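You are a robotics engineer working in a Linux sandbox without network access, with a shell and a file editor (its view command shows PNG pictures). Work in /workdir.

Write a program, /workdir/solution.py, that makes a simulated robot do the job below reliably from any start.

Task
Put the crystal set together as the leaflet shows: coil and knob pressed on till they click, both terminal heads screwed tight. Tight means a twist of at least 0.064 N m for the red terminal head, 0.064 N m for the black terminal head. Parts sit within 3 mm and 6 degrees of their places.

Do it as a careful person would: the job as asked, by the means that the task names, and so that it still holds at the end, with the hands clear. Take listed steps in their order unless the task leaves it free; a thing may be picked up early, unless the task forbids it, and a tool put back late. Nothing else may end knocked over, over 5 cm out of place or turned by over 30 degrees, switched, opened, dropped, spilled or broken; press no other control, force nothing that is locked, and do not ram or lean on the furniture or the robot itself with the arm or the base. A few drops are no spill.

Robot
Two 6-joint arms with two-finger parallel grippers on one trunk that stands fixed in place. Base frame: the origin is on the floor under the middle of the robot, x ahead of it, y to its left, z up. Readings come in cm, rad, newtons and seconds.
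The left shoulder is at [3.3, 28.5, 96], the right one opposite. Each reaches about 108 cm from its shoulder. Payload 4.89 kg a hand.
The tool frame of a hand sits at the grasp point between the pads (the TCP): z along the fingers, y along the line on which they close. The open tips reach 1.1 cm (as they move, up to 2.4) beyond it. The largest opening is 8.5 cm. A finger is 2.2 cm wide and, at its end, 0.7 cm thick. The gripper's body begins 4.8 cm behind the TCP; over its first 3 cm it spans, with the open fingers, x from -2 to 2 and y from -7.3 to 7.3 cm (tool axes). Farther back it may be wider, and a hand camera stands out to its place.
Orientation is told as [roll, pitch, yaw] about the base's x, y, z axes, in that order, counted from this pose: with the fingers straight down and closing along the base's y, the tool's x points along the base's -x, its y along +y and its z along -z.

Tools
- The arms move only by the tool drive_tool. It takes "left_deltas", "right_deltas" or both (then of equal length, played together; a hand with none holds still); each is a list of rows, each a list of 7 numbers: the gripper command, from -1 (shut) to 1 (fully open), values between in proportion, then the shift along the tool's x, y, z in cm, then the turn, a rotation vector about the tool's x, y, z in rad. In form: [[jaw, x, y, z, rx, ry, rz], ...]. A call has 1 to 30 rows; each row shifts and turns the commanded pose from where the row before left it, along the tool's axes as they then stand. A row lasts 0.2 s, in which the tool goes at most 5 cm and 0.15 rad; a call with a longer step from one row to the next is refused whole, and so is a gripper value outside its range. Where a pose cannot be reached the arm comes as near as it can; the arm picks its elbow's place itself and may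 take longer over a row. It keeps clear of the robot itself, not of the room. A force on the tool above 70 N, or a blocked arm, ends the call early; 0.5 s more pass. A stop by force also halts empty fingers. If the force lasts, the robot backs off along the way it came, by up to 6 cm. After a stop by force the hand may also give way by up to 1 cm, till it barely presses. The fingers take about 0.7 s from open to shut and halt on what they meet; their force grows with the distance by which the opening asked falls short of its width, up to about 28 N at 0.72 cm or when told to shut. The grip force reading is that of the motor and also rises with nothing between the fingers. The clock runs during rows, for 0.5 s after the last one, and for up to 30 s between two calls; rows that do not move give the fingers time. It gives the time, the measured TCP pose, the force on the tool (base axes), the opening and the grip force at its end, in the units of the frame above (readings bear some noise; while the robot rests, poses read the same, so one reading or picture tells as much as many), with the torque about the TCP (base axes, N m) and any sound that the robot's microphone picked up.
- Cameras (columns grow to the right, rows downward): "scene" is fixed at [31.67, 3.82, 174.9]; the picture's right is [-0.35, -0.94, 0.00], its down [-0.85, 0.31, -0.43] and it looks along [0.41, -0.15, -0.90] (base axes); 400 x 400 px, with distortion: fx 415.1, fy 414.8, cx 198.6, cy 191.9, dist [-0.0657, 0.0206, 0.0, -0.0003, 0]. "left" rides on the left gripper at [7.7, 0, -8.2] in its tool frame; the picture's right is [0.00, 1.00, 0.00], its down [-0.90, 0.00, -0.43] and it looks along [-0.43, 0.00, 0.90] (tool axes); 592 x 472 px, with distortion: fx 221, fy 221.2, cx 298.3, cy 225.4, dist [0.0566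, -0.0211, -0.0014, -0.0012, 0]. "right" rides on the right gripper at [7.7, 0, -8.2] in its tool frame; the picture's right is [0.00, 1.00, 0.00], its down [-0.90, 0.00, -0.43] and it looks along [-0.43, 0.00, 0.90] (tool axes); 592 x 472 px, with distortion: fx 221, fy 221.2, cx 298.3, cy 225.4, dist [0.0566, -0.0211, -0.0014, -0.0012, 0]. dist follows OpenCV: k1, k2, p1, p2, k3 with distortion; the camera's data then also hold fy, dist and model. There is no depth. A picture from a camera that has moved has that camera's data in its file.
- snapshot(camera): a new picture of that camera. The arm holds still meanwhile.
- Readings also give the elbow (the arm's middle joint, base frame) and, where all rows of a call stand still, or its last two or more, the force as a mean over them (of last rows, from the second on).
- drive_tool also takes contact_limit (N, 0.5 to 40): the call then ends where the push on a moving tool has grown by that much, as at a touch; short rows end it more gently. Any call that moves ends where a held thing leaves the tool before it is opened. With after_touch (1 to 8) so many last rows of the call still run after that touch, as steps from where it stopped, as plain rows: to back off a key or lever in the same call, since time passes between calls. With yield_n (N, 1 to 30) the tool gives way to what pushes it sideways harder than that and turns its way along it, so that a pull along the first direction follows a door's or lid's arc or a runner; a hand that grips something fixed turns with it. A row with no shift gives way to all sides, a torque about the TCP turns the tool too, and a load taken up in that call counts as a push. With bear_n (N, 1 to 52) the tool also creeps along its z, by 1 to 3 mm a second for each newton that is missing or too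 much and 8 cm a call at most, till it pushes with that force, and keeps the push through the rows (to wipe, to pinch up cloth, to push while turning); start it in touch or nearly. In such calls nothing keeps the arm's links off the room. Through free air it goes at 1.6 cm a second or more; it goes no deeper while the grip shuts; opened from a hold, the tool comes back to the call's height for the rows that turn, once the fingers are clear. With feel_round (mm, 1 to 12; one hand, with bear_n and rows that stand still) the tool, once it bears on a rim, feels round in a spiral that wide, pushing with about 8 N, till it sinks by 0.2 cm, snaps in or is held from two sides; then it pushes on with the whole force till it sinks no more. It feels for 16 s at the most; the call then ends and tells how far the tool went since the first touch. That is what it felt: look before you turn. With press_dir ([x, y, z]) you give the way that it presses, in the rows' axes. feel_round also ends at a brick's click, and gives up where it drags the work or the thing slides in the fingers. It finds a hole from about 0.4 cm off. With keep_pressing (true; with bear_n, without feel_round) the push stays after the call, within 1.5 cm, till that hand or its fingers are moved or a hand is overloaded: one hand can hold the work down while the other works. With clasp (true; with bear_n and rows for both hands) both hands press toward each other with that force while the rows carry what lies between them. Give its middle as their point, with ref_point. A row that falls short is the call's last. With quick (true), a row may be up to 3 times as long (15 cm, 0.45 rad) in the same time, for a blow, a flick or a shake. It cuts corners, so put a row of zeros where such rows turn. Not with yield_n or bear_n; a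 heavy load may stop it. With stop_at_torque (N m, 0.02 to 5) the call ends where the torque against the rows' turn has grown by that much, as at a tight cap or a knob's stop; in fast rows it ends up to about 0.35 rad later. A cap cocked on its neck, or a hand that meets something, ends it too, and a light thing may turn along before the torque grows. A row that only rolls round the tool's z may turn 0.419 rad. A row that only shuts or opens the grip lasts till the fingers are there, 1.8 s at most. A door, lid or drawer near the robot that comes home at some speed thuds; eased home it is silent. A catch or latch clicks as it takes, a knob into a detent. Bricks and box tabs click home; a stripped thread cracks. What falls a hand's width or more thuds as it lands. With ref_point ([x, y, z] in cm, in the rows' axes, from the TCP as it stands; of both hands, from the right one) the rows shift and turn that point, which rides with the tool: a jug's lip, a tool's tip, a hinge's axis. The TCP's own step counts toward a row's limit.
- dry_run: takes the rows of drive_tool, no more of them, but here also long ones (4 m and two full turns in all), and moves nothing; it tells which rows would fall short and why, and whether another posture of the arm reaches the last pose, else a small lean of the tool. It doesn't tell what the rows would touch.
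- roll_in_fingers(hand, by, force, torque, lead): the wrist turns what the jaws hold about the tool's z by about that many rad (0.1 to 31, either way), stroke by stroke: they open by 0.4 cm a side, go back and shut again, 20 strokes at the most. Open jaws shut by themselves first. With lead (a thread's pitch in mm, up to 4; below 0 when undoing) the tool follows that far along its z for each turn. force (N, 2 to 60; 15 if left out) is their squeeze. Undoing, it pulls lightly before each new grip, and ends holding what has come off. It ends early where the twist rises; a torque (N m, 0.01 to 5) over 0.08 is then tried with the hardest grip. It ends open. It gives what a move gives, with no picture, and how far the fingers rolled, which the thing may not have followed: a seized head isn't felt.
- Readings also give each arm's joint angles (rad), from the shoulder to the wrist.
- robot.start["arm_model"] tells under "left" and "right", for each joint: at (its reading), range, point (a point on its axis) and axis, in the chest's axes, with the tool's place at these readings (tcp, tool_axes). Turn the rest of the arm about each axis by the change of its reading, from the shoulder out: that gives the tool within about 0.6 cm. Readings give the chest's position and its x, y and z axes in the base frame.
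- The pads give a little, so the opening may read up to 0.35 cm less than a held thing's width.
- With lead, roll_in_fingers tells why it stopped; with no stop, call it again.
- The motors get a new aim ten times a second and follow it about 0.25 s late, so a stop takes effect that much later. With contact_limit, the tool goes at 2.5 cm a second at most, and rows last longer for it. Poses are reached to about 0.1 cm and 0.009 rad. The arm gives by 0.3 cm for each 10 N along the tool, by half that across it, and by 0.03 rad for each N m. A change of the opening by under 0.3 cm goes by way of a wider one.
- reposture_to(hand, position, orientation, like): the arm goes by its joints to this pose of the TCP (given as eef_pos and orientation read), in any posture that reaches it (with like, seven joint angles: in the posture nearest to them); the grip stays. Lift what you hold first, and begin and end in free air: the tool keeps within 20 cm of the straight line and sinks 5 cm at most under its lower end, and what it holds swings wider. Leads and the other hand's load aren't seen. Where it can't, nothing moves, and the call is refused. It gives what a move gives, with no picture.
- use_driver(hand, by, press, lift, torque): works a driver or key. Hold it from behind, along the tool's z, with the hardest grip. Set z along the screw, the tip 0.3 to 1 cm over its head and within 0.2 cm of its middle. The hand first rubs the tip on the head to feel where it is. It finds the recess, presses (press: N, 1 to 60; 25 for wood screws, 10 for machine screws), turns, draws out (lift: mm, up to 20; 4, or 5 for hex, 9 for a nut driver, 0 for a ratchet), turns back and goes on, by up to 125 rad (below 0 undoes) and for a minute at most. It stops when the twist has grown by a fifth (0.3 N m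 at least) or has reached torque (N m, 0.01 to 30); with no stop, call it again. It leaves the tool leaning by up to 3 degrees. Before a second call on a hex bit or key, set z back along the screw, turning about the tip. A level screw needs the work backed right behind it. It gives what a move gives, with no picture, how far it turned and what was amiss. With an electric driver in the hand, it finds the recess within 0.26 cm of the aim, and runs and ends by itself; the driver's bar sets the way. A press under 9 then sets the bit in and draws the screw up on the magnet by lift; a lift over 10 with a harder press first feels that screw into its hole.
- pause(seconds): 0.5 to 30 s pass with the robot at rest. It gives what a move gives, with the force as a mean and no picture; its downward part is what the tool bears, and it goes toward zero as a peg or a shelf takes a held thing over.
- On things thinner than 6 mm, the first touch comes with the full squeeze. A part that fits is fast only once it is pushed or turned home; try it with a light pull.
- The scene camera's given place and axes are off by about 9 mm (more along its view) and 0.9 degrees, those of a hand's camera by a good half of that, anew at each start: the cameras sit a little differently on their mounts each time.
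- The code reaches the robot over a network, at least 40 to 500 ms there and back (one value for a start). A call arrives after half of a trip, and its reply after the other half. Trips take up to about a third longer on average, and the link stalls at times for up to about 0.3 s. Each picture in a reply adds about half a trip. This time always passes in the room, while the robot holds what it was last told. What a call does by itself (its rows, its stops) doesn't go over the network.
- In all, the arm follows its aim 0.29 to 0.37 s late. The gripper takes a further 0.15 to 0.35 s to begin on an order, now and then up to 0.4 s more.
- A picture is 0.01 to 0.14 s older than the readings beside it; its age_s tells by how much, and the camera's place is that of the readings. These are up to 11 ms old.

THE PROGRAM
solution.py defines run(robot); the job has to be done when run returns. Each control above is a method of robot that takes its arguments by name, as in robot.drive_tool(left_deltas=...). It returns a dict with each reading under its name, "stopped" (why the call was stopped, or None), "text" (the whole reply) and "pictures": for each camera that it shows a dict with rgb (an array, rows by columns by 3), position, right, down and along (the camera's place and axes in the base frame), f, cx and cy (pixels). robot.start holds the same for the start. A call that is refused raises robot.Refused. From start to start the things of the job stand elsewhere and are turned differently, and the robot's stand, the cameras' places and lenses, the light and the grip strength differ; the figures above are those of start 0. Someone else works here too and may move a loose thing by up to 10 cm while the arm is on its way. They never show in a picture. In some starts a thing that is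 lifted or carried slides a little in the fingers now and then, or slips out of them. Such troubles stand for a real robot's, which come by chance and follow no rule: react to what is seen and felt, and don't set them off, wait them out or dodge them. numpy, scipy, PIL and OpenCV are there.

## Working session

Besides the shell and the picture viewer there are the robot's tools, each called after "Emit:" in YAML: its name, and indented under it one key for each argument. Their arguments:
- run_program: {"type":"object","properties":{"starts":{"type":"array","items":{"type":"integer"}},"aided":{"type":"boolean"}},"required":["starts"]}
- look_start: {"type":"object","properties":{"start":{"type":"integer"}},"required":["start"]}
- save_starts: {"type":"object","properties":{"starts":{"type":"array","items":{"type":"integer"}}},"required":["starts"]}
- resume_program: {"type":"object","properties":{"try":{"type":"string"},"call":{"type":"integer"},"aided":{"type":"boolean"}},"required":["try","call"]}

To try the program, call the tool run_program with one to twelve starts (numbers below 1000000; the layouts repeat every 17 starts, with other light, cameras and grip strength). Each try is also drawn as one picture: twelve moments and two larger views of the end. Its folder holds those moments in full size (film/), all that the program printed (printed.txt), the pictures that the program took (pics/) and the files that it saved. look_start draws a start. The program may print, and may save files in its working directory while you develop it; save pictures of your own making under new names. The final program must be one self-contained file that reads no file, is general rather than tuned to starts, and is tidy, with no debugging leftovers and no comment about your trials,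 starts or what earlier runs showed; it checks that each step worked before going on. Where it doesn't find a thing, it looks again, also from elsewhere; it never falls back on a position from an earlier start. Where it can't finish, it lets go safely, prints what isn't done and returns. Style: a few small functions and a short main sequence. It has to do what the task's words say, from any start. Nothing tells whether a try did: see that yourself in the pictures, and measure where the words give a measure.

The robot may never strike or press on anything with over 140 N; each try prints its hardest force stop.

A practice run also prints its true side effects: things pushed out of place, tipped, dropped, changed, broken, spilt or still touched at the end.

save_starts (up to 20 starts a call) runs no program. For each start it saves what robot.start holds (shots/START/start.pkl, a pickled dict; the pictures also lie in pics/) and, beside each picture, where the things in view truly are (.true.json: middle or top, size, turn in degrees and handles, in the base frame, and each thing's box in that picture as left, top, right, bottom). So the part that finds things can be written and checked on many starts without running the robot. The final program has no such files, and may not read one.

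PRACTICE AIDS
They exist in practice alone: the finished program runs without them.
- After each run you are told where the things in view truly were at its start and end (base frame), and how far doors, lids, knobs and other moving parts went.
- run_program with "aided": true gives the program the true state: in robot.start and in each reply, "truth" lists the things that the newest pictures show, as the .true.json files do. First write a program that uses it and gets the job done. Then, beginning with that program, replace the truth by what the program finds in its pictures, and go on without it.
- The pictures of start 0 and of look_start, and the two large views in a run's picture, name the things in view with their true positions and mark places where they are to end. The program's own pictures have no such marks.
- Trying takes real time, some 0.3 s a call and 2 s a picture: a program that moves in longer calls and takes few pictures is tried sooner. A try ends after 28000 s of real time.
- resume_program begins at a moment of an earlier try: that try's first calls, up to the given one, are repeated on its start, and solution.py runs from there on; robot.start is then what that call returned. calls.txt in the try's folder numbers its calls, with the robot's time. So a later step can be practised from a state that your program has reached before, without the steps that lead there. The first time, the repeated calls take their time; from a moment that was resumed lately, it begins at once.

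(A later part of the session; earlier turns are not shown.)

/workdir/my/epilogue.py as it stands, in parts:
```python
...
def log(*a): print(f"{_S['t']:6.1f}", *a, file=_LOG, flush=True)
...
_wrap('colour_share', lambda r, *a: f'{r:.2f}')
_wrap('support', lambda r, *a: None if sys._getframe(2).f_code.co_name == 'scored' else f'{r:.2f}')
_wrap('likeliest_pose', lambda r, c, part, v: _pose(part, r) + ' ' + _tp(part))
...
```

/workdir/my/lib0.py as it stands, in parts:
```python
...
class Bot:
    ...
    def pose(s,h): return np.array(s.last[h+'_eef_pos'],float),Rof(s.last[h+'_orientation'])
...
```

View /workdir/runs/017_start8/film.png

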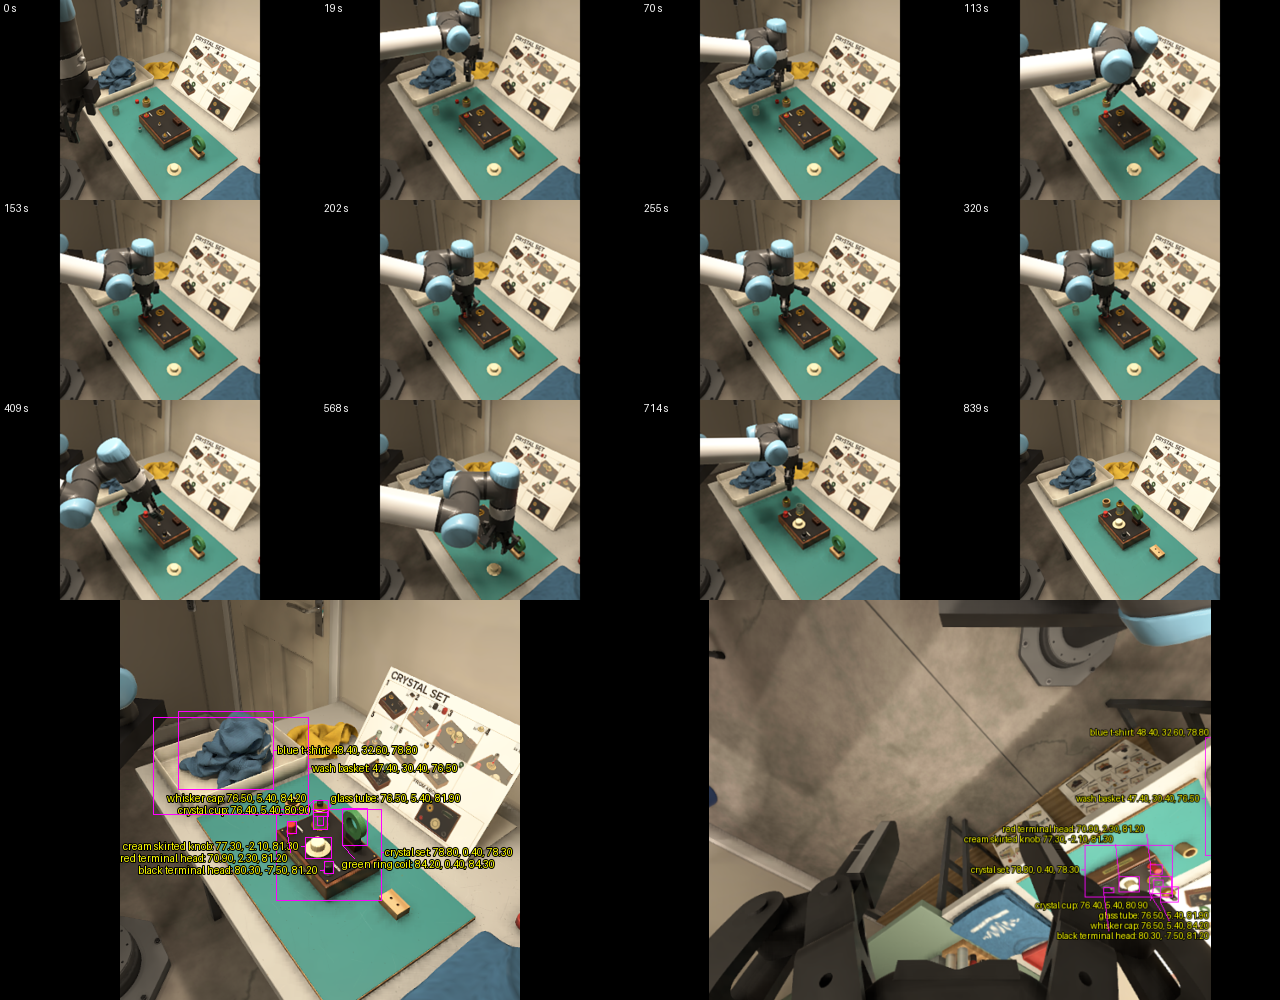

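```bash
cd /workdir; sed -i "s/None if sys._getframe(2).f_code.co_name == 'scored' else f'{r:.2f}')/None if sys._getframe(2).f_code.co_name in ('<genexpr>', 'fit_base') else f'{r:.2f}')/" my/epilogue.py
cat > my/lg <<'E'
#!/bin/bash
# lg RUN_DIR : log without repeated support lines
awk '{ if ($3=="support") { n++; last=$0 } else { if (n==1) print last; n=0; print } }' /workdir/runs/$1/log.txt | sed -e 's/terminal head/head/' -e 's/stopped in row/STOP row/' -e 's/(\(right\|left\) hand): //' -e 's/; the commanded pose.*//' -e 's/([0-9.]*s) //'
E
chmod +x my/lg; my/lg 017_start12 | grep -E ">>|!!" | cut -c1-200 | sed -n 9,36p
```

```text
  40.5 >> plan red head right cost 9.41 grip 5.87 w 1.87 [-0.00 -0.70 3.14] [-1.56 -0.00 -1.16] goal [61.99 -3.34 76.02] tilt 1.6
  77.5 >> standing_pose 0.84 red head mid [62.59 -15.11 74.83] foot z 75.63 tilt 180 yaw -0
  77.5 >> colour_share 1.00
  77.5 >> examine red head mid [62.59 -15.11 74.83] foot z 75.63 tilt 180 yaw -0 TRUE [62.6, -15.1, 74.8] yaw -47.0 tilt 180 z [74.0, 75.7] (t=77.5) home [67.71 4.55 81.70]
  77.5 >> plan red head right cost 9.42 grip 5.87 w 1.87 [-0.00 -0.70 3.14] [-1.56 -0.00 -1.16] goal [61.99 -3.34 76.02] tilt 1.6
  86.5 >> colour_share 1.00
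  86.5 >> support 0.77
  94.2 >> pick red head mid [62.62 -15.08 74.83] foot z 75.63 tilt 180 yaw -0
 103.5 >> lower red head off [0.05 0.07 -0.01]
 107.5 >> plan red head right cost 10.41 grip 5.87 w 1.87 [0.00 0.70 0.00] [-1.56 0.00 2.76] goal [58.95 0.26 75.10] tilt 0.0
 116.2 >> standing_pose 0.39 red head mid [61.57 -2.64 75.90] foot z 75.10 tilt 0 yaw -45
 130.9 >> fallen_pose 0.73 red head mid [62.06 -2.40 76.01] foot z 76.01 tilt 90 yaw -165
 130.9 >> standing_pose 0.36 red head mid [62.01 -2.28 75.90] foot z 75.10 tilt 0 yaw -45
 130.9 >> colour_share 1.00
 130.9 >> examine red head mid [62.06 -2.40 76.01] foot z 76.01 tilt 90 yaw -165 TRUE [62.1, -2.4, 76.1] yaw -165.0 tilt 90 z [74.9, 77.2] (t=130.9) home [67.71 4.55 81.70]
 130.9 !! TROUBLE in plan no hand can take the red head
 130.9 !! TROUBLE in advance no hand can take the red head
 170.2 >> sight_base [75.64 2.83] -45.0 TRUE [75.7, 2.8, 78.3] yaw -45.0 tilt 0 z [75.1, 81.5] (t=170.2) mount [-0.402 0.342 0.486 0.000 0.007 -0.001]
 170.2 >> likeliest_pose red head mid [61.96 -2.29 75.90] foot z 75.10 tilt 0 yaw -45 TRUE [62.1, -2.4, 76.1] yaw -165.0 tilt 90 z [74.9, 77.2] (t=170.2)
 170.2 >> likeliest_pose coil mid [90.14 -7.39 81.22] foot z 75.40 tilt 0 yaw -45 TRUE [90.2, -7.4, 79.8] yaw -45.0 tilt 0 z [75.4, 84.2] (t=170.2)
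 170.2 >> likeliest_pose whisker cap mid [64.63 16.68 78.00] foot z 75.90 tilt 0 yaw -45 TRUE [64.7, 16.6, 78.0] yaw -45.0 tilt 0 z [75.9, 80.1] (t=170.2)
 170.2 >> likeliest_pose knob mid [72.02 -10.40 76.10] foot z 75.10 tilt 0 yaw -45 TRUE [72.1, -10.4, 76.1] yaw -51.0 tilt 0 z [75.1, 77.1] (t=170.2)
 170.2 >> likeliest_pose black head mid [76.97 18.95 75.90] foot z 75.10 tilt 0 yaw -45 TRUE [77.0, 18.9, 75.9] yaw -157.0 tilt 0 z [75.1, 76.7] (t=170.2)
 170.2 >> likeliest_pose crystal cup mid [51.99 -1.56 75.17] foot z 74.00 tilt 0 yaw -45 TRUE [52.0, -1.6, 75.2] yaw 9.0 tilt 0 z [74.0, 76.3] (t=170.2)
 170.2 >> likeliest_pose glass tube mid [68.94 20.83 77.10] foot z 75.10 tilt 0 yaw -45 TRUE [69.0, 20.8, 77.1] yaw 66.0 tilt 0 z [75.1, 79.1] (t=170.2)
 170.2 >> plan red head right cost 3.43 grip 2.46 w 1.87 [0.00 0.00 0.00] [0.00 0.00 2.62] goal [67.72 4.53 80.90] tilt 0.0
 207.1 >> standing_pose 0.36 red head mid [62.08 -2.48 75.90] foot z 75.10 tilt 0 yaw -45
 222.0 >> fallen_pose 0.71 red head mid [62.08 -2.40 76.01] foot z 76.01 tilt 90 yaw -165
```

```bash
cd /workdir; my/lg 017_start8 | awk '$1>60 && $1<345' | grep -v "travel<look\|snap.*look" | cut -c1-175 | head -75
```

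```text
  73.8 >> standing_pose 0.63 red head mid [63.50 15.43 75.90] foot z 75.10 tilt 0 yaw -46
  73.8 >> colour_share 1.00
  73.8 >> examine red head mid [63.50 15.43 75.90] foot z 75.10 tilt 0 yaw -46 TRUE [63.5, 15.4, 75.9] yaw -113.0 tilt 0 z [75.1, 76.7] (t=73.8) home [71.21 2.30 81.70]
  73.8 >> plan red head right cost 3.52 grip 2.46 w 1.87 [0.00 0.00 0.00] [0.00 0.00 2.62] goal [71.21 2.30 80.90] tilt 0.0
  78.6 #26 r travel<pick<advance 15  [63.50 15.38 80.98] [-0.00 0.00 -0.02] F [-0.3 -0.2 -0.1] T [0.02 0.04 0.01] gap 3.13 0.0
  78.6 #27 snap 12 snapshot<pick<advance 
  78.6 >> colour_share 1.00
  78.6 >> support 0.65
  80.5 #28 r pick<advance<put_on 3 {'contact_limit': 8.0} [63.60 15.42 78.66] [-0.00 0.00 -0.02] F [-0.5 -0.2 0.7] T [0.02 -0.01 0.00] gap 3.13 0.0
  81.9 #29 r pick<advance<put_on 3 {'contact_limit': 8.0} [63.61 15.41 77.68] [-0.00 0.00 -0.02] F [-0.3 -0.2 1.0] T [-0.02 -0.01 -0.01] gap 3.13 0.1
  83.5 #30 r set_gap<pick<advance 1  [63.61 15.41 77.68] [-0.00 0.00 -0.02] F [-0.1 -0.4 0.0] T [0.01 0.02 0.03] gap 1.89 23.9
  83.5 #31 snap 13 snapshot<pick<advance held [63.55 15.40 75.90] TRUE [63.5, 15.4, 75.9] yaw -112.0 tilt 0 z [75.1, 76.8] (t=83.5)
  85.3 #32 r rise<pick<advance 4  [63.55 15.43 80.92] [-0.00 0.00 -0.02] F [0.5 0.1 0.0] T [0.02 -0.02 -0.02] gap 1.89 24.3
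  85.3 >> pick red head mid [63.56 15.41 75.90] foot z 75.10 tilt 0 yaw -46
  87.5 #33 r travel<insert<advance 7  [71.18 2.21 86.77] [-0.00 0.00 0.51] F [-0.2 0.4 -0.7] T [0.01 0.00 -0.01] gap 1.89 23.6
  87.5 #34 snap 14 snapshot<insert<advance held [71.14 2.18 84.99] TRUE [71.1, 2.2, 85.0] yaw -83.0 tilt 0 z [84.2, 85.8] (t=87.5)
  87.5 >> support 0.55
  87.5 >> refit_base [79.20 0.47] -46.4 TRUE [79.1, 0.4, 78.3] yaw -46.0 tilt 0 z [75.1, 81.5] (t=87.5)
  89.8 #35 r lower<insert<advance 4 {'contact_limit': 8.0} [71.42 2.62 84.32] [-0.00 0.00 0.51] F [-0.7 0.9 -0.4] T [-0.02 0.00 0.02] gap 1.89 23.9
  91.9 #36 r lower<insert<advance 7 {'contact_limit': 6.0} [71.37 2.31 83.89] [-0.00 0.00 0.51] F [-1.3 -0.1 0.0] T [-0.04 0.04 0.03] gap 1.89 24.5 STOP row 7 the force on the
  99.5 #37 r press<lower<insert 2 {'bear_n': 8.0, 'press_dir': '', 'feel_round': 3.0} [71.19 2.11 83.43] [0.00 -0.01 0.49] F [-0.7 -2.0 1.1] T [-0.01 0.02 -0.02] gap 1.89 24.2
  99.5 >> lower red head off [-0.17 -0.26 -0.05]
 101.0 #38 r set_gap<release<insert 1  [71.22 2.20 83.43] [0.01 -0.01 0.49] F [0.2 -0.6 0.2] T [0.04 0.02 -0.01] gap 3.11 0.0
 102.6 #39 r rise<release<insert 4  [71.17 2.18 86.57] [0.01 -0.01 0.49] F [-0.3 0.5 0.6] T [-0.03 -0.02 0.00] gap 3.11 0.1
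 102.6 >> plan red head right cost 2.94 grip 2.46 w 1.87 [0.00 0.00 0.00] [0.00 0.00 2.62] goal [71.33 2.36 80.90] tilt 0.0
 108.6 >> standing_pose 0.49 red head mid [71.11 2.16 81.70] foot z 80.90 tilt 0 yaw -46
 122.5 >> fallen_pose 0.51 red head mid [71.11 2.15 81.68] foot z 80.89 tilt 1 yaw -26
 122.5 >> standing_pose 0.49 red head mid [71.10 2.13 81.70] foot z 80.90 tilt 0 yaw -46
 122.5 >> colour_share 1.00
 122.5 >> examine red head mid [71.10 2.13 81.70] foot z 80.90 tilt 0 yaw -46 TRUE [71.1, 2.0, 81.7] yaw -79.0 tilt 0 z [80.9, 82.5] (t=122.5) home [71.33 2.36 81.70]
 122.5 >> plan red head right cost 2.96 grip 2.46 w 1.87 [0.00 0.00 0.00] [0.00 0.00 2.62] goal [71.33 2.36 80.90] tilt 0.0
 134.9 #50 r travel<pick<advance 18  [71.06 2.04 86.76] [0.00 0.00 0.51] F [-0.1 0.2 0.0] T [0.00 -0.02 -0.02] gap 3.11 0.1
 134.9 #51 snap 20 snapshot<pick<advance 
 134.9 >> colour_share 1.00
 134.9 >> support 0.45
 136.8 #52 r pick<advance<put_on 3 {'contact_limit': 8.0} [71.06 2.15 84.48] [0.00 0.00 0.51] F [-0.3 0.4 -0.7] T [0.00 -0.04 -0.01] gap 3.11 0.0
 138.2 #53 r pick<advance<put_on 3 {'contact_limit': 8.0} [71.07 2.01 83.48] [0.00 0.00 0.51] F [-0.5 0.3 -0.6] T [0.01 -0.03 -0.01] gap 3.11 0.0
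 139.6 #54 r set_gap<pick<advance 1  [71.07 2.02 83.50] [0.00 0.00 0.50] F [0.0 -0.6 0.7] T [0.01 0.04 0.00] gap 1.86 23.9
 139.6 #55 snap 21 snapshot<pick<advance held [71.14 2.07 81.72] TRUE [71.1, 2.0, 81.7] yaw -79.0 tilt 0 z [80.9, 82.5] (t=139.6)
 141.4 #56 r rise<pick<advance 4  [71.02 2.12 86.65] [0.00 0.00 0.51] F [0.1 0.1 -0.1] T [-0.01 -0.02 0.02] gap 1.86 24.9
 141.4 >> pick red head mid [71.11 2.11 81.70] foot z 80.90 tilt 0 yaw -46
 142.6 #57 r travel<insert<advance 2  [71.28 2.36 86.65] [0.00 0.00 0.50] F [0.7 -0.1 0.6] T [0.01 -0.02 -0.01] gap 1.86 23.8
 142.6 #58 snap 22 snapshot<insert<advance held [71.36 2.40 84.87] TRUE [71.3, 2.4, 84.9] yaw -79.0 tilt 1 z [84.0, 85.7] (t=142.6)
 142.6 >> support 0.52
 142.6 >> refit_base [78.99 0.37] -45.4 TRUE [78.9, 0.3, 78.3] yaw -45.0 tilt 0 z [75.1, 81.5] (t=142.6)
 144.8 #59 r lower<insert<advance 4 {'contact_limit': 8.0} [71.07 2.19 84.55] [0.00 0.00 0.52] F [-0.1 1.5 -0.6] T [0.00 -0.01 -0.02] gap 1.86 23.4
 147.2 #60 r lower<insert<advance 8 {'contact_limit': 6.0} [71.03 2.05 83.97] [0.00 0.00 0.52] F [-0.3 -0.3 1.2] T [-0.01 0.03 -0.02] gap 1.86 24.1 STOP row 8 the force on the
 153.0 #61 r press<lower<insert 2 {'bear_n': 8.0, 'press_dir': '', 'feel_round': 3.0} [71.01 2.04 83.47] [-0.00 0.01 0.51] F [-0.2 -0.1 1.8] T [0.00 0.04 -0.01] gap 1.86 23.8 
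 153.0 >> lower red head off [-0.02 -0.06 -0.01]
 155.0 #62 r set_gap<release<insert 1  [71.01 2.04 83.47] [-0.00 0.01 0.51] F [-0.3 -0.6 -0.6] T [0.00 0.02 -0.01] gap 3.07 0.2
 156.6 #63 r rise<release<insert 4  [71.01 2.04 86.63] [-0.00 0.01 0.51] F [-0.3 -0.3 -0.3] T [-0.01 0.03 0.01] gap 3.07 0.0
 156.6 >> plan red head right cost 2.95 grip 2.46 w 1.87 [0.00 0.00 0.00] [0.00 0.00 2.62] goal [71.08 2.12 80.90] tilt 0.0
 162.7 >> standing_pose 0.51 red head mid [70.99 2.09 81.70] foot z 80.90 tilt 0 yaw -46
 176.7 >> fallen_pose 0.52 red head mid [71.00 2.07 81.67] foot z 80.87 tilt 1 yaw -177
 176.7 >> standing_pose 0.51 red head mid [71.00 2.09 81.70] foot z 80.90 tilt 0 yaw -46
 176.7 >> colour_share 1.00
 176.7 >> examine red head mid [71.00 2.09 81.70] foot z 80.90 tilt 0 yaw -46 TRUE [71.0, 2.0, 81.7] yaw -77.0 tilt 0 z [80.9, 82.5] (t=176.7) home [71.08 2.12 81.70]
 176.7 >> best_strokes right lean 0.00 span 5.63
 190.2 #74 r travel<screw_tight<advance 19  [71.22 2.20 86.12] [0.00 -0.00 0.46] F [0.4 0.4 -0.4] T [0.00 0.00 0.01] gap 3.07 0.2
 190.2 #75 snap 28 snapshot<screw_tight<advance 
 190.2 >> support 0.54
 190.2 >> refit_base [78.98 0.38] -45.6 TRUE [78.9, 0.3, 78.3] yaw -45.0 tilt 0 z [75.1, 81.5] (t=190.2)
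 192.6 #76 r screw_tight<advance<put_on 4 {'contact_limit': 8.0} [70.97 2.11 83.13] [0.00 -0.00 0.46] F [0.2 0.7 0.0] T [0.00 0.01 0.03] gap 3.07 0.1
 195.2 #77 r screw_tight<advance<put_on 9  [71.08 2.13 82.97] [0.00 0.00 -3.01] F [-0.2 0.5 -0.4] T [0.00 0.00 0.02] gap 3.07 0.0
 196.2 #78 r screw_tight<advance<put_on 1  [71.08 2.12 82.97] [0.00 0.00 -3.01] F [-0.5 0.7 0.0] T [-0.02 0.01 0.02] gap 3.07 0.0
 197.8 #79 r set_gap<screw_tight<advance 1  [71.06 2.07 83.06] [0.00 0.00 -3.01] F [-0.4 -3.5 0.9] T [-0.07 0.02 0.02] gap 1.9 11.1
 201.5 #80 r screw_tight<advance<put_on 15 {'stop_at_torque': 0.07} [71.03 2.29 82.98] [-0.00 0.00 -2.00] F [1.0 2.2 0.3] T [0.15 0.00 0.02] gap 1.9 10.9
 202.9 #81 r set_gap<screw_tight<advance 1  [71.03 2.18 83.09] [-0.00 0.00 -2.00] F [-0.3 -0.2 -0.8] T [-0.06 -0.01 -0.02] gap 3.12 0.1
 206.7 #82 r screw_tight<advance<put_on 15  [71.09 2.19 83.09] [0.00 -0.00 -3.01] F [-0.2 0.2 0.7] T [0.01 -0.01 -0.02] gap 3.12 0.0
 207.7 #83 r screw_tight<advance<put_on 1  [71.09 2.18 82.99] [0.00 -0.00 -3.02] F [0.1 0.3 -0.5] T [-0.02 0.00 0.03] gap 3.12 0.0
 209.1 #84 r set_gap<screw_tight<advance 1  [71.09 2.18 83.03] [0.00 -0.00 -3.01] F [-0.3 0.2 0.8] T [0.02 0.02 -0.04] gap 1.87 11.4
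 212.8 #85 r screw_tight<advance<put_on 15 {'stop_at_torque': 0.07} [71.05 2.27 82.97] [-0.00 0.00 -2.01] F [-2.0 1.7 -0.1] T [-0.01 0.02 -0.01] gap 1.87 11.3
 214.2 #86 r set_gap<screw_tight<advance 1  [71.07 2.15 83.09] [-0.00 0.00 -2.01] F [-0.1 0.6 -0.5] T [0.00 0.00 0.01] gap 3.06 0.1
 218.0 #87 r screw_tight<advance<put_on 15  [71.08 2.11 83.18] [0.00 -0.00 -3.01] F [0.3 0.2 0.6] T [-0.01 0.01 -0.02] gap 3.06 0.2
 218.9 #88 r screw_tight<advance<put_on 1  [71.06 2.23 82.95] [0.00 -0.00 -3.01] F [-0.3 0.5 0.1] T [0.02 -0.03 0.02] gap 3.06 0.1
```

```bash
cd /workdir; for r in 017_start8 017_start5; do my/lg $r | awk '$1>100' | grep -E ">> (standing|fallen|lower|press|tighten|refit|colour)|!!|feel_round|heard|tighten<" | grep -v "colour_share 1.00" | sed -e "s/{.*}//" -e 's/foot z.*tilt/tilt/' -e 's/tilt 0 z.*//' -e 's/<advance//' | cut -c1-125 | head -75; echo; done
```

```text
 108.6 >> standing_pose 0.49 red head mid [71.11 2.16 81.70] tilt 0 yaw -46
 122.5 >> fallen_pose 0.51 red head mid [71.11 2.15 81.68] tilt 1 yaw -26
 122.5 >> standing_pose 0.49 red head mid [71.10 2.13 81.70] tilt 0 yaw -46
 142.6 >> refit_base [78.99 0.37] -45.4 TRUE [78.9, 0.3, 78.3] yaw -45.0 
 153.0 #61 r press<lower<insert 2  [71.01 2.04 83.47] [-0.00 0.01 0.51] F [-0.2 -0.1 1.8] T [0.00 0.04 -0.01] gap 1.86 23.8 t
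 153.0 >> lower red head off [-0.02 -0.06 -0.01]
 162.7 >> standing_pose 0.51 red head mid [70.99 2.09 81.70] tilt 0 yaw -46
 176.7 >> fallen_pose 0.52 red head mid [71.00 2.07 81.67] tilt 1 yaw -177
 176.7 >> standing_pose 0.51 red head mid [71.00 2.09 81.70] tilt 0 yaw -46
 190.2 >> refit_base [78.98 0.38] -45.6 TRUE [78.9, 0.3, 78.3] yaw -45.0 
 279.9 #116 r set_gap<tighten<screw_tight 1  [71.08 2.10 83.04] [0.00 0.00 2.54] F [-0.5 0.6 0.2] T [0.02 0.03 0.00] gap 1.9 
 281.3 #117 r tighten<screw_tight 3  [71.08 2.10 83.04] [0.00 0.01 2.50] F [0.8 -2.6 -0.1] T [0.02 0.01 0.05] gap 1.9 23.6
 282.7 #118 r tighten<screw_tight 3  [71.07 2.09 83.04] [-0.00 0.01 2.44] F [-0.8 -2.3 -0.3] T [-0.03 -0.07 0.12] gap 1.9 23.
 284.1 #119 r tighten<screw_tight 3  [71.06 2.11 83.04] [0.00 0.01 2.39] F [0.5 -2.8 0.6] T [-0.07 0.03 0.09] gap 1.9 24.1
 285.4 #120 r tighten<screw_tight 3  [71.07 2.14 83.04] [0.00 0.00 2.35] F [-1.2 -1.6 -0.3] T [0.03 -0.02 0.10] gap 1.9 24.0
 286.8 #121 r tighten<screw_tight 3  [71.06 2.14 83.04] [0.00 0.00 2.29] F [-0.6 0.0 3.0] T [-0.02 0.01 0.04] gap 1.9 23.8
 288.2 #122 r tighten<screw_tight 3  [71.06 2.14 83.03] [0.00 0.00 2.25] F [-0.5 -0.2 3.8] T [-0.06 0.06 0.09] gap 1.9 23.7
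 289.6 #123 r tighten<screw_tight 3  [71.07 2.11 83.03] [0.00 0.00 2.19] F [-1.4 -0.8 0.6] T [-0.04 0.09 0.06] gap 1.9 23.9
 289.6 >> tighten (np.float64(8.448185307179582), False)
 297.6 #129 r set_gap<tighten<screw_tight 1  [71.04 2.18 83.01] [-0.00 -0.01 3.01] F [0.0 0.2 -1.1] T [0.03 -0.01 -0.02] gap 
 299.0 #130 r tighten<screw_tight 3  [71.04 2.17 83.01] [-0.00 -0.01 2.97] F [-0.2 0.0 0.5] T [0.00 0.00 0.03] gap 1.88 23.8
 300.4 #131 r tighten<screw_tight 3  [71.04 2.17 83.01] [0.00 -0.00 2.91] F [0.3 0.5 -0.9] T [-0.05 0.03 0.05] gap 1.88 24.2
 302.6 #132 r tighten<screw_tight 3  [71.04 2.17 83.01] [0.00 -0.00 2.87] F [0.1 -0.7 0.3] T [0.02 -0.03 0.09] gap 1.88 24.2
 304.0 #133 r tighten<screw_tight 3  [71.04 2.17 83.01] [0.00 -0.01 2.82] F [0.0 0.3 -3.2] T [-0.06 0.01 0.05] gap 1.88 23.9
 305.4 #134 r tighten<screw_tight 3  [71.04 2.10 83.02] [0.00 -0.01 2.77] F [-1.6 -1.6 -1.0] T [0.08 -0.03 0.01] gap 1.88 24.
 306.8 #135 r tighten<screw_tight 3  [71.03 2.09 83.02] [0.00 0.00 2.71] F [1.1 -0.1 -0.4] T [0.04 0.01 0.06] gap 1.88 23.6
 308.1 #136 r tighten<screw_tight 3  [71.03 2.09 83.02] [0.00 0.00 2.67] F [-0.4 1.1 -0.6] T [-0.03 -0.02 0.02] gap 1.88 23.7
 308.1 >> tighten (np.float64(8.898185307179581), False)
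 316.9 #142 r set_gap<tighten<screw_tight 1  [71.08 2.14 83.02] [0.00 -0.00 3.14] F [0.1 0.4 0.9] T [0.04 0.00 -0.06] gap 1.8
 318.3 #143 r tighten<screw_tight 3  [71.08 2.14 83.02] [0.00 -0.00 3.09] F [-0.4 0.1 -0.5] T [0.06 0.02 0.02] gap 1.84 23.6
 319.7 #144 r tighten<screw_tight 3  [71.08 2.13 83.02] [0.00 -0.00 3.05] F [0.2 0.3 0.1] T [-0.02 0.01 0.12] gap 1.84 24.2
 320.7 #145 r tighten<screw_tight 1  [71.08 2.13 83.02] [0.00 -0.00 3.04] F [-0.2 -0.2 -0.5] T [0.01 -0.01 0.10] gap 1.84 23.
 322.0 #146 r tighten<screw_tight 3  [71.07 2.13 83.02] [0.00 -0.00 3.00] F [-0.1 -0.5 0.0] T [0.03 -0.02 0.13] gap 1.86 23.7
 323.0 #147 r tighten<screw_tight 1  [71.07 2.13 83.02] [0.00 -0.00 2.99] F [0.5 -0.4 0.5] T [0.01 -0.03 0.06] gap 1.86 23.8
 324.4 #148 r tighten<screw_tight 3  [71.07 2.12 83.02] [-0.00 -0.00 2.94] F [0.2 0.1 -1.0] T [0.02 -0.02 0.18] gap 1.86 23.7
 325.4 #149 r tighten<screw_tight 1  [71.07 2.12 83.02] [-0.00 -0.00 2.94] F [-0.1 -0.7 0.1] T [0.07 -0.04 0.13] gap 1.86 23.
 326.3 #150 r tighten<screw_tight 1  [71.07 2.12 83.02] [-0.00 -0.00 2.94] F [0.3 0.3 -0.2] T [0.04 -0.02 0.20] gap 1.86 24.1
 326.3 >> tighten (np.float64(9.204185307179584), True)
 339.7 >> standing_pose 0.49 red head mid [71.03 2.22 81.20] tilt 0 yaw -46
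 353.7 >> fallen_pose 0.54 red head mid [71.04 2.22 81.21] tilt 1 yaw -73
 353.7 >> standing_pose 0.54 red head mid [71.03 2.21 81.20] tilt 0 yaw -46
 370.1 >> standing_pose 0.61 black head mid [59.11 -10.88 74.80] tilt 0 yaw -46
 383.1 >> refit_base [78.86 0.46] -45.6 TRUE [78.9, 0.4, 78.3] yaw -45.0 
 390.7 #178 r press<lower<insert 2  [80.74 -7.46 83.49] [-0.00 -0.00 0.24] F [0.4 -0.8 0.9] T [0.00 0.01 0.01] gap 1.88 24.3 
 390.7 >> lower black head off [0.20 -0.01 -0.03]
 399.9 >> standing_pose 0.49 black head mid [80.51 -7.41 81.70] tilt 0 yaw -46
 413.8 >> fallen_pose 0.51 black head mid [80.53 -7.40 81.69] tilt 1 yaw -34
 413.8 >> standing_pose 0.51 black head mid [80.52 -7.43 81.70] tilt 0 yaw -46
 427.1 >> refit_base [78.83 0.48] -45.8 TRUE [78.9, 0.4, 78.3] yaw -45.0 
 512.8 #228 r set_gap<tighten<screw_tight 1  [80.43 -7.48 82.96] [-0.00 -0.00 -2.11] F [0.4 -0.1 0.0] T [0.00 0.04 -0.01] gap
 514.1 #229 r tighten<screw_tight 3  [80.43 -7.48 82.96] [-0.00 -0.00 -2.16] F [0.0 0.6 -0.1] T [0.01 0.06 0.00] gap 1.86 23.
 516.4 #230 r tighten<screw_tight 3  [80.43 -7.48 82.96] [-0.00 -0.00 -2.21] F [-0.4 0.3 -0.2] T [-0.03 0.00 0.02] gap 1.86 2
 517.8 #231 r tighten<screw_tight 3  [80.43 -7.48 82.96] [0.00 -0.00 -2.26] F [-0.3 -0.3 -0.7] T [-0.02 0.00 0.05] gap 1.86 2
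 519.1 #232 r tighten<screw_tight 3  [80.44 -7.48 82.96] [0.00 -0.01 -2.31] F [-0.7 0.5 -0.3] T [0.02 0.08 0.00] gap 1.9 24.1
 520.5 #233 r tighten<screw_tight 3  [80.45 -7.46 82.96] [0.00 -0.01 -2.35] F [0.5 -0.6 -0.1] T [0.10 0.07 0.20] gap 1.9 23.7
 521.5 #234 r tighten<screw_tight 1  [80.45 -7.46 82.97] [0.00 -0.01 -2.36] F [-0.7 0.0 -0.1] T [-0.03 0.05 0.04] gap 1.9 23.
 522.9 #235 r tighten<screw_tight 3  [80.46 -7.46 82.97] [0.00 -0.01 -2.40] F [0.7 -0.5 0.4] T [0.01 0.00 0.12] gap 1.9 23.4
 524.2 #236 r tighten<screw_tight 3  [80.46 -7.46 82.98] [-0.00 -0.01 -2.45] F [-0.8 -0.1 -0.3] T [0.06 -0.02 0.16] gap 1.9 2
 525.2 #237 r tighten<screw_tight 1  [80.46 -7.46 82.98] [-0.00 -0.00 -2.46] F [0.6 0.3 0.0] T [0.08 0.02 0.12] gap 1.9 24.1
 526.2 #238 r tighten<screw_tight 1  [80.46 -7.46 82.98] [-0.00 -0.01 -2.46] F [0.0 -0.7 0.7] T [0.07 0.03 0.11] gap 1.9 23.4
 526.2 >> tighten (np.float64(3.8141853071795877), True)
 538.8 >> standing_pose 0.43 black head mid [80.44 -7.43 81.20] tilt 0 yaw -46
 552.7 >> fallen_pose 0.51 black head mid [80.41 -7.40 81.22] tilt 2 yaw 48
 552.7 >> standing_pose 0.50 black head mid [80.42 -7.41 81.20] tilt 0 yaw -46
 567.8 >> standing_pose 0.65 knob mid [85.79 -18.37 76.10] tilt 0 yaw -46
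 581.3 >> refit_base [78.78 0.50] -45.7 TRUE [78.8, 0.4, 78.3] yaw -46.0 
 586.2 >> lower knob off [0.05 -0.03 0.12]
 589.0 #266 r press<press_home<insert 10  [77.31 -2.10 83.35] [-0.01 -0.01 0.52] F [0.0 -1.3 14.2] T [0.02 0.11 -0.01] gap 2.
 591.4 >> press_home knob clicks 1 foot 80.29
 600.6 >> standing_pose 0.65 knob mid [77.34 -2.03 81.30] tilt 0 yaw -46
 611.0 >> standing_pose 0.73 crystal cup mid [69.52 -2.70 76.27] tilt 0 yaw -46
 624.4 >> refit_base [78.81 0.46] -45.8 TRUE [78.8, 0.4, 78.3] yaw -46.0 
 629.1 >> lower crystal cup off [0.02 0.03 0.27]
 643.5 >> standing_pose 0.62 crystal cup mid [76.47 5.48 80.87] tilt 0 yaw -46
 652.9 >> standing_pose 0.60 glass tube mid [56.02 6.10 77.10] tilt 0 yaw -46

 111.6 >> refit_base [90.68 10.60] 114.9 TRUE [90.8, 10.5, 78.3] yaw 115.0 
 116.4 >> lower red head off [-0.09 -0.15 -0.03]
 126.0 >> standing_pose 0.65 red head mid [97.53 6.19 81.70] tilt 0 yaw -45
 129.4 >> refit_base [90.63 10.58] 114.6 TRUE [90.7, 10.4, 78.3] yaw 115.0 
 409.8 #182 l set_gap<tighten<screw_tight 1  [96.68 6.25 83.18] [0.00 -0.55 -0.15] F [-0.4 0.3 -0.2] T [0.04 -0.03 0.10] gap 
 411.3 #183 l tighten<screw_tight 3  [96.71 6.29 83.18] [-0.00 -0.55 -0.20] F [-0.6 -3.1 0.8] T [0.04 -0.01 0.15] gap 1.9 29.
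 412.3 #184 l tighten<screw_tight 1  [96.71 6.29 83.17] [0.00 -0.55 -0.20] F [0.0 -3.1 0.6] T [0.04 -0.05 0.07] gap 1.9 28.8
 413.4 #185 l tighten<screw_tight 1  [96.71 6.29 83.17] [-0.00 -0.55 -0.20] F [-0.1 -3.6 0.0] T [0.05 -0.05 0.06] gap 1.9 28.
 414.8 #186 l tighten<screw_tight 3  [96.76 6.33 83.15] [-0.00 -0.55 -0.24] F [-0.2 -2.6 -0.5] T [-0.02 0.00 0.18] gap 1.9 28
 415.9 #187 l tighten<screw_tight 1  [96.76 6.34 83.15] [-0.00 -0.55 -0.25] F [0.2 -2.6 0.1] T [-0.04 -0.02 0.04] gap 1.9 28.
 417.1 #188 l tighten<screw_tight 1  [96.76 6.34 83.15] [-0.00 -0.55 -0.25] F [-0.3 -2.4 0.2] T [-0.08 0.00 0.06] gap 1.9 28.
 418.6 #189 l tighten<screw_tight 3  [96.72 6.40 83.15] [-0.00 -0.55 -0.29] F [1.1 -2.9 0.5] T [-0.07 -0.01 0.21] gap 1.9 28.
 419.6 #190 l tighten<screw_tight 1  [96.72 6.40 83.15] [-0.00 -0.55 -0.30] F [1.1 -3.0 0.4] T [-0.05 0.00 0.09] gap 1.9 28.4
 420.6 #191 l tighten<screw_tight 1  [96.72 6.41 83.15] [-0.00 -0.55 -0.30] F [2.1 -4.6 -0.4] T [0.07 -0.08 0.11] gap 1.9 28.
 420.6 >> tighten (np.float64(5.976185307179587), True)
 430.3 >> standing_pose 0.65 red head mid [97.40 6.23 81.20] tilt 0 yaw -45
 439.8 >> standing_pose 0.39 black head mid [81.54 -18.05 74.80] tilt 0 yaw -45
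 454.5 >> fallen_pose 0.70 black head mid [81.68 -18.02 74.91] tilt 90 yaw -42
 454.5 >> standing_pose 0.36 black head mid [81.65 -17.91 74.80] tilt 0 yaw -45
 454.5 >> colour_share 0.93
 474.5 >> colour_share 0.94
 492.0 >> lower black head off [0.09 -0.04 0.17]
 510.3 >> standing_pose 0.79 black head mid [83.87 -10.24 75.90] tilt 0 yaw -45
 513.8 >> colour_share 0.62
 523.7 >> refit_base [90.55 10.65] 114.2 TRUE [90.6, 10.5, 78.3] yaw 114.0 
 535.5 #237 l press<lower<insert 2  [91.67 18.60 83.64] [0.01 -0.21 -0.09] F [-3.2 -1.6 0.7] T [0.11 -0.01 0.02] gap 1.86 28.
 535.5 >> lower black head off [-0.17 -0.04 -0.04]
 545.3 >> standing_pose 0.67 black head mid [91.73 18.68 81.70] tilt 0 yaw -45
 547.8 >> refit_base [90.51 10.69] 114.1 TRUE [90.6, 10.6, 78.3] yaw 115.0 
 645.6 #291 l set_gap<tighten<screw_tight 1  [91.73 18.68 82.97] [0.00 -0.00 -1.07] F [0.2 0.2 0.0] T [-0.01 0.04 -0.08] gap 
 647.1 #292 l tighten<screw_tight 3  [91.73 18.68 82.97] [-0.00 -0.00 -1.13] F [-0.2 -0.1 -0.4] T [-0.09 0.02 0.08] gap 1.85 
 648.5 #293 l tighten<screw_tight 3  [91.74 18.68 82.97] [-0.00 -0.00 -1.17] F [0.8 -0.1 0.0] T [-0.03 0.01 0.03] gap 1.85 28
 650.9 #294 l tighten<screw_tight 3  [91.74 18.68 82.97] [-0.00 0.00 -1.22] F [0.8 0.2 -2.2] T [0.03 0.00 0.06] gap 1.85 28.8
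 652.4 #295 l tighten<screw_tight 3  [91.76 18.68 82.97] [-0.00 0.00 -1.28] F [0.4 0.3 -0.1] T [-0.01 0.01 0.07] gap 1.85 28.
 653.8 #296 l tighten<screw_tight 3  [91.76 18.67 82.97] [-0.00 0.00 -1.32] F [0.1 -0.3 -0.5] T [-0.02 0.02 0.12] gap 1.85 28
 655.3 #297 l tighten<screw_tight 3  [91.76 18.67 82.98] [-0.00 0.00 -1.37] F [0.2 0.4 0.4] T [-0.01 -0.01 0.21] gap 1.86 28.
 656.3 #298 l tighten<screw_tight 1  [91.76 18.67 82.98] [-0.00 0.00 -1.37] F [-0.2 -0.2 0.0] T [-0.01 0.02 0.08] gap 1.86 28
 657.4 #299 l tighten<screw_tight 1  [91.76 18.67 82.98] [-0.00 0.00 -1.37] F [0.0 0.9 -0.6] T [0.02 0.01 0.09] gap 1.86 28.6
 657.4 >> tighten (np.float64(4.881185307179587), True)
 667.6 >> standing_pose 0.69 black head mid [91.76 18.74 81.20] tilt 0 yaw -45
 676.3 >> standing_pose 0.75 knob mid [77.37 2.85 76.10] tilt 0 yaw -45
 689.4 >> refit_base [90.51 10.75] 114.3 TRUE [90.6, 10.6, 78.3] yaw 115.0 
 697.2 #321 l press<lower<insert 2  [92.75 12.55 83.56] [0.00 -0.21 -0.36] F [0.7 0.3 0.7] T [0.01 -0.02 -0.01] gap 2.99 28.6
 697.2 >> lower knob off [-0.05 -0.05 0.02]
 702.5 >> press_home knob clicks 1 foot 80.32
 712.0 >> standing_pose 0.72 knob mid [92.77 12.63 81.30] tilt 0 yaw -45
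 722.9 >> standing_pose 0.77 crystal cup mid [75.90 -7.95 76.27] tilt 0 yaw -45
 728.1 >> colour_share 0.92
 737.8 >> refit_base [90.50 10.74] 114.4 TRUE [90.6, 10.6, 78.3] yaw 115.0 
 742.7 >> lower crystal cup off [-0.03 -0.07 0.43]
 756.1 >> standing_pose 0.64 crystal cup mid [91.00 5.23 80.87] tilt 0 yaw -45
 756.1 >> colour_share 0.83
 766.7 >> standing_pose 0.67 glass tube mid [69.67 10.29 77.10] tilt 0 yaw -45
 782.2 >> refit_base [90.50 10.73] 114.4 TRUE [90.6, 10.6, 78.3] yaw 115.0 
 787.3 >> lower glass tube off [0.05 -0.04 0.00]
 798.2 >> standing_pose 0.63 glass tube mid [91.11 5.28 81.90] tilt 0 yaw -45
 807.0 >> standing_pose 0.71 whisker cap mid [75.20 20.31 78.00] tilt 0 yaw -45
 807.0 >> colour_share 0.98
 810.1 >> colour_share 0.82
 820.1 >> refit_base [90.55 10.72] 114.3 TRUE [90.6, 10.6, 78.3] yaw 115.0 
 825.1 >> lower whisker cap off [-0.02 -0.02 0.01]
 834.8 >> standing_pose 0.63 whisker cap mid [91.09 5.28 84.20] tilt 0 yaw -45
 834.8 >> colour_share 0.86
 850.0 >> standing_pose 0.74 coil mid [100.60 -3.81 81.22] tilt 0 yaw -45
 867.4 >> refit_base [90.52 10.57] 114.6 TRUE [90.6, 10.6, 78.3] yaw 115.0 
 872.0 >> lower coil off [0.05 0.05 0.71]
 874.9 #410 r press<press_home<insert 10  [85.08 12.38 86.28] [-0.26 -0.72 0.43] F [-2.1 0.0 21.5] T [-0.17 -0.12 -0.01] gap 
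 877.3 >> press_home coil clicks 1 foot 79.89
 887.1 >> standing_pose 0.72 coil mid [85.58 12.39 85.72] tilt 0 yaw 114
```

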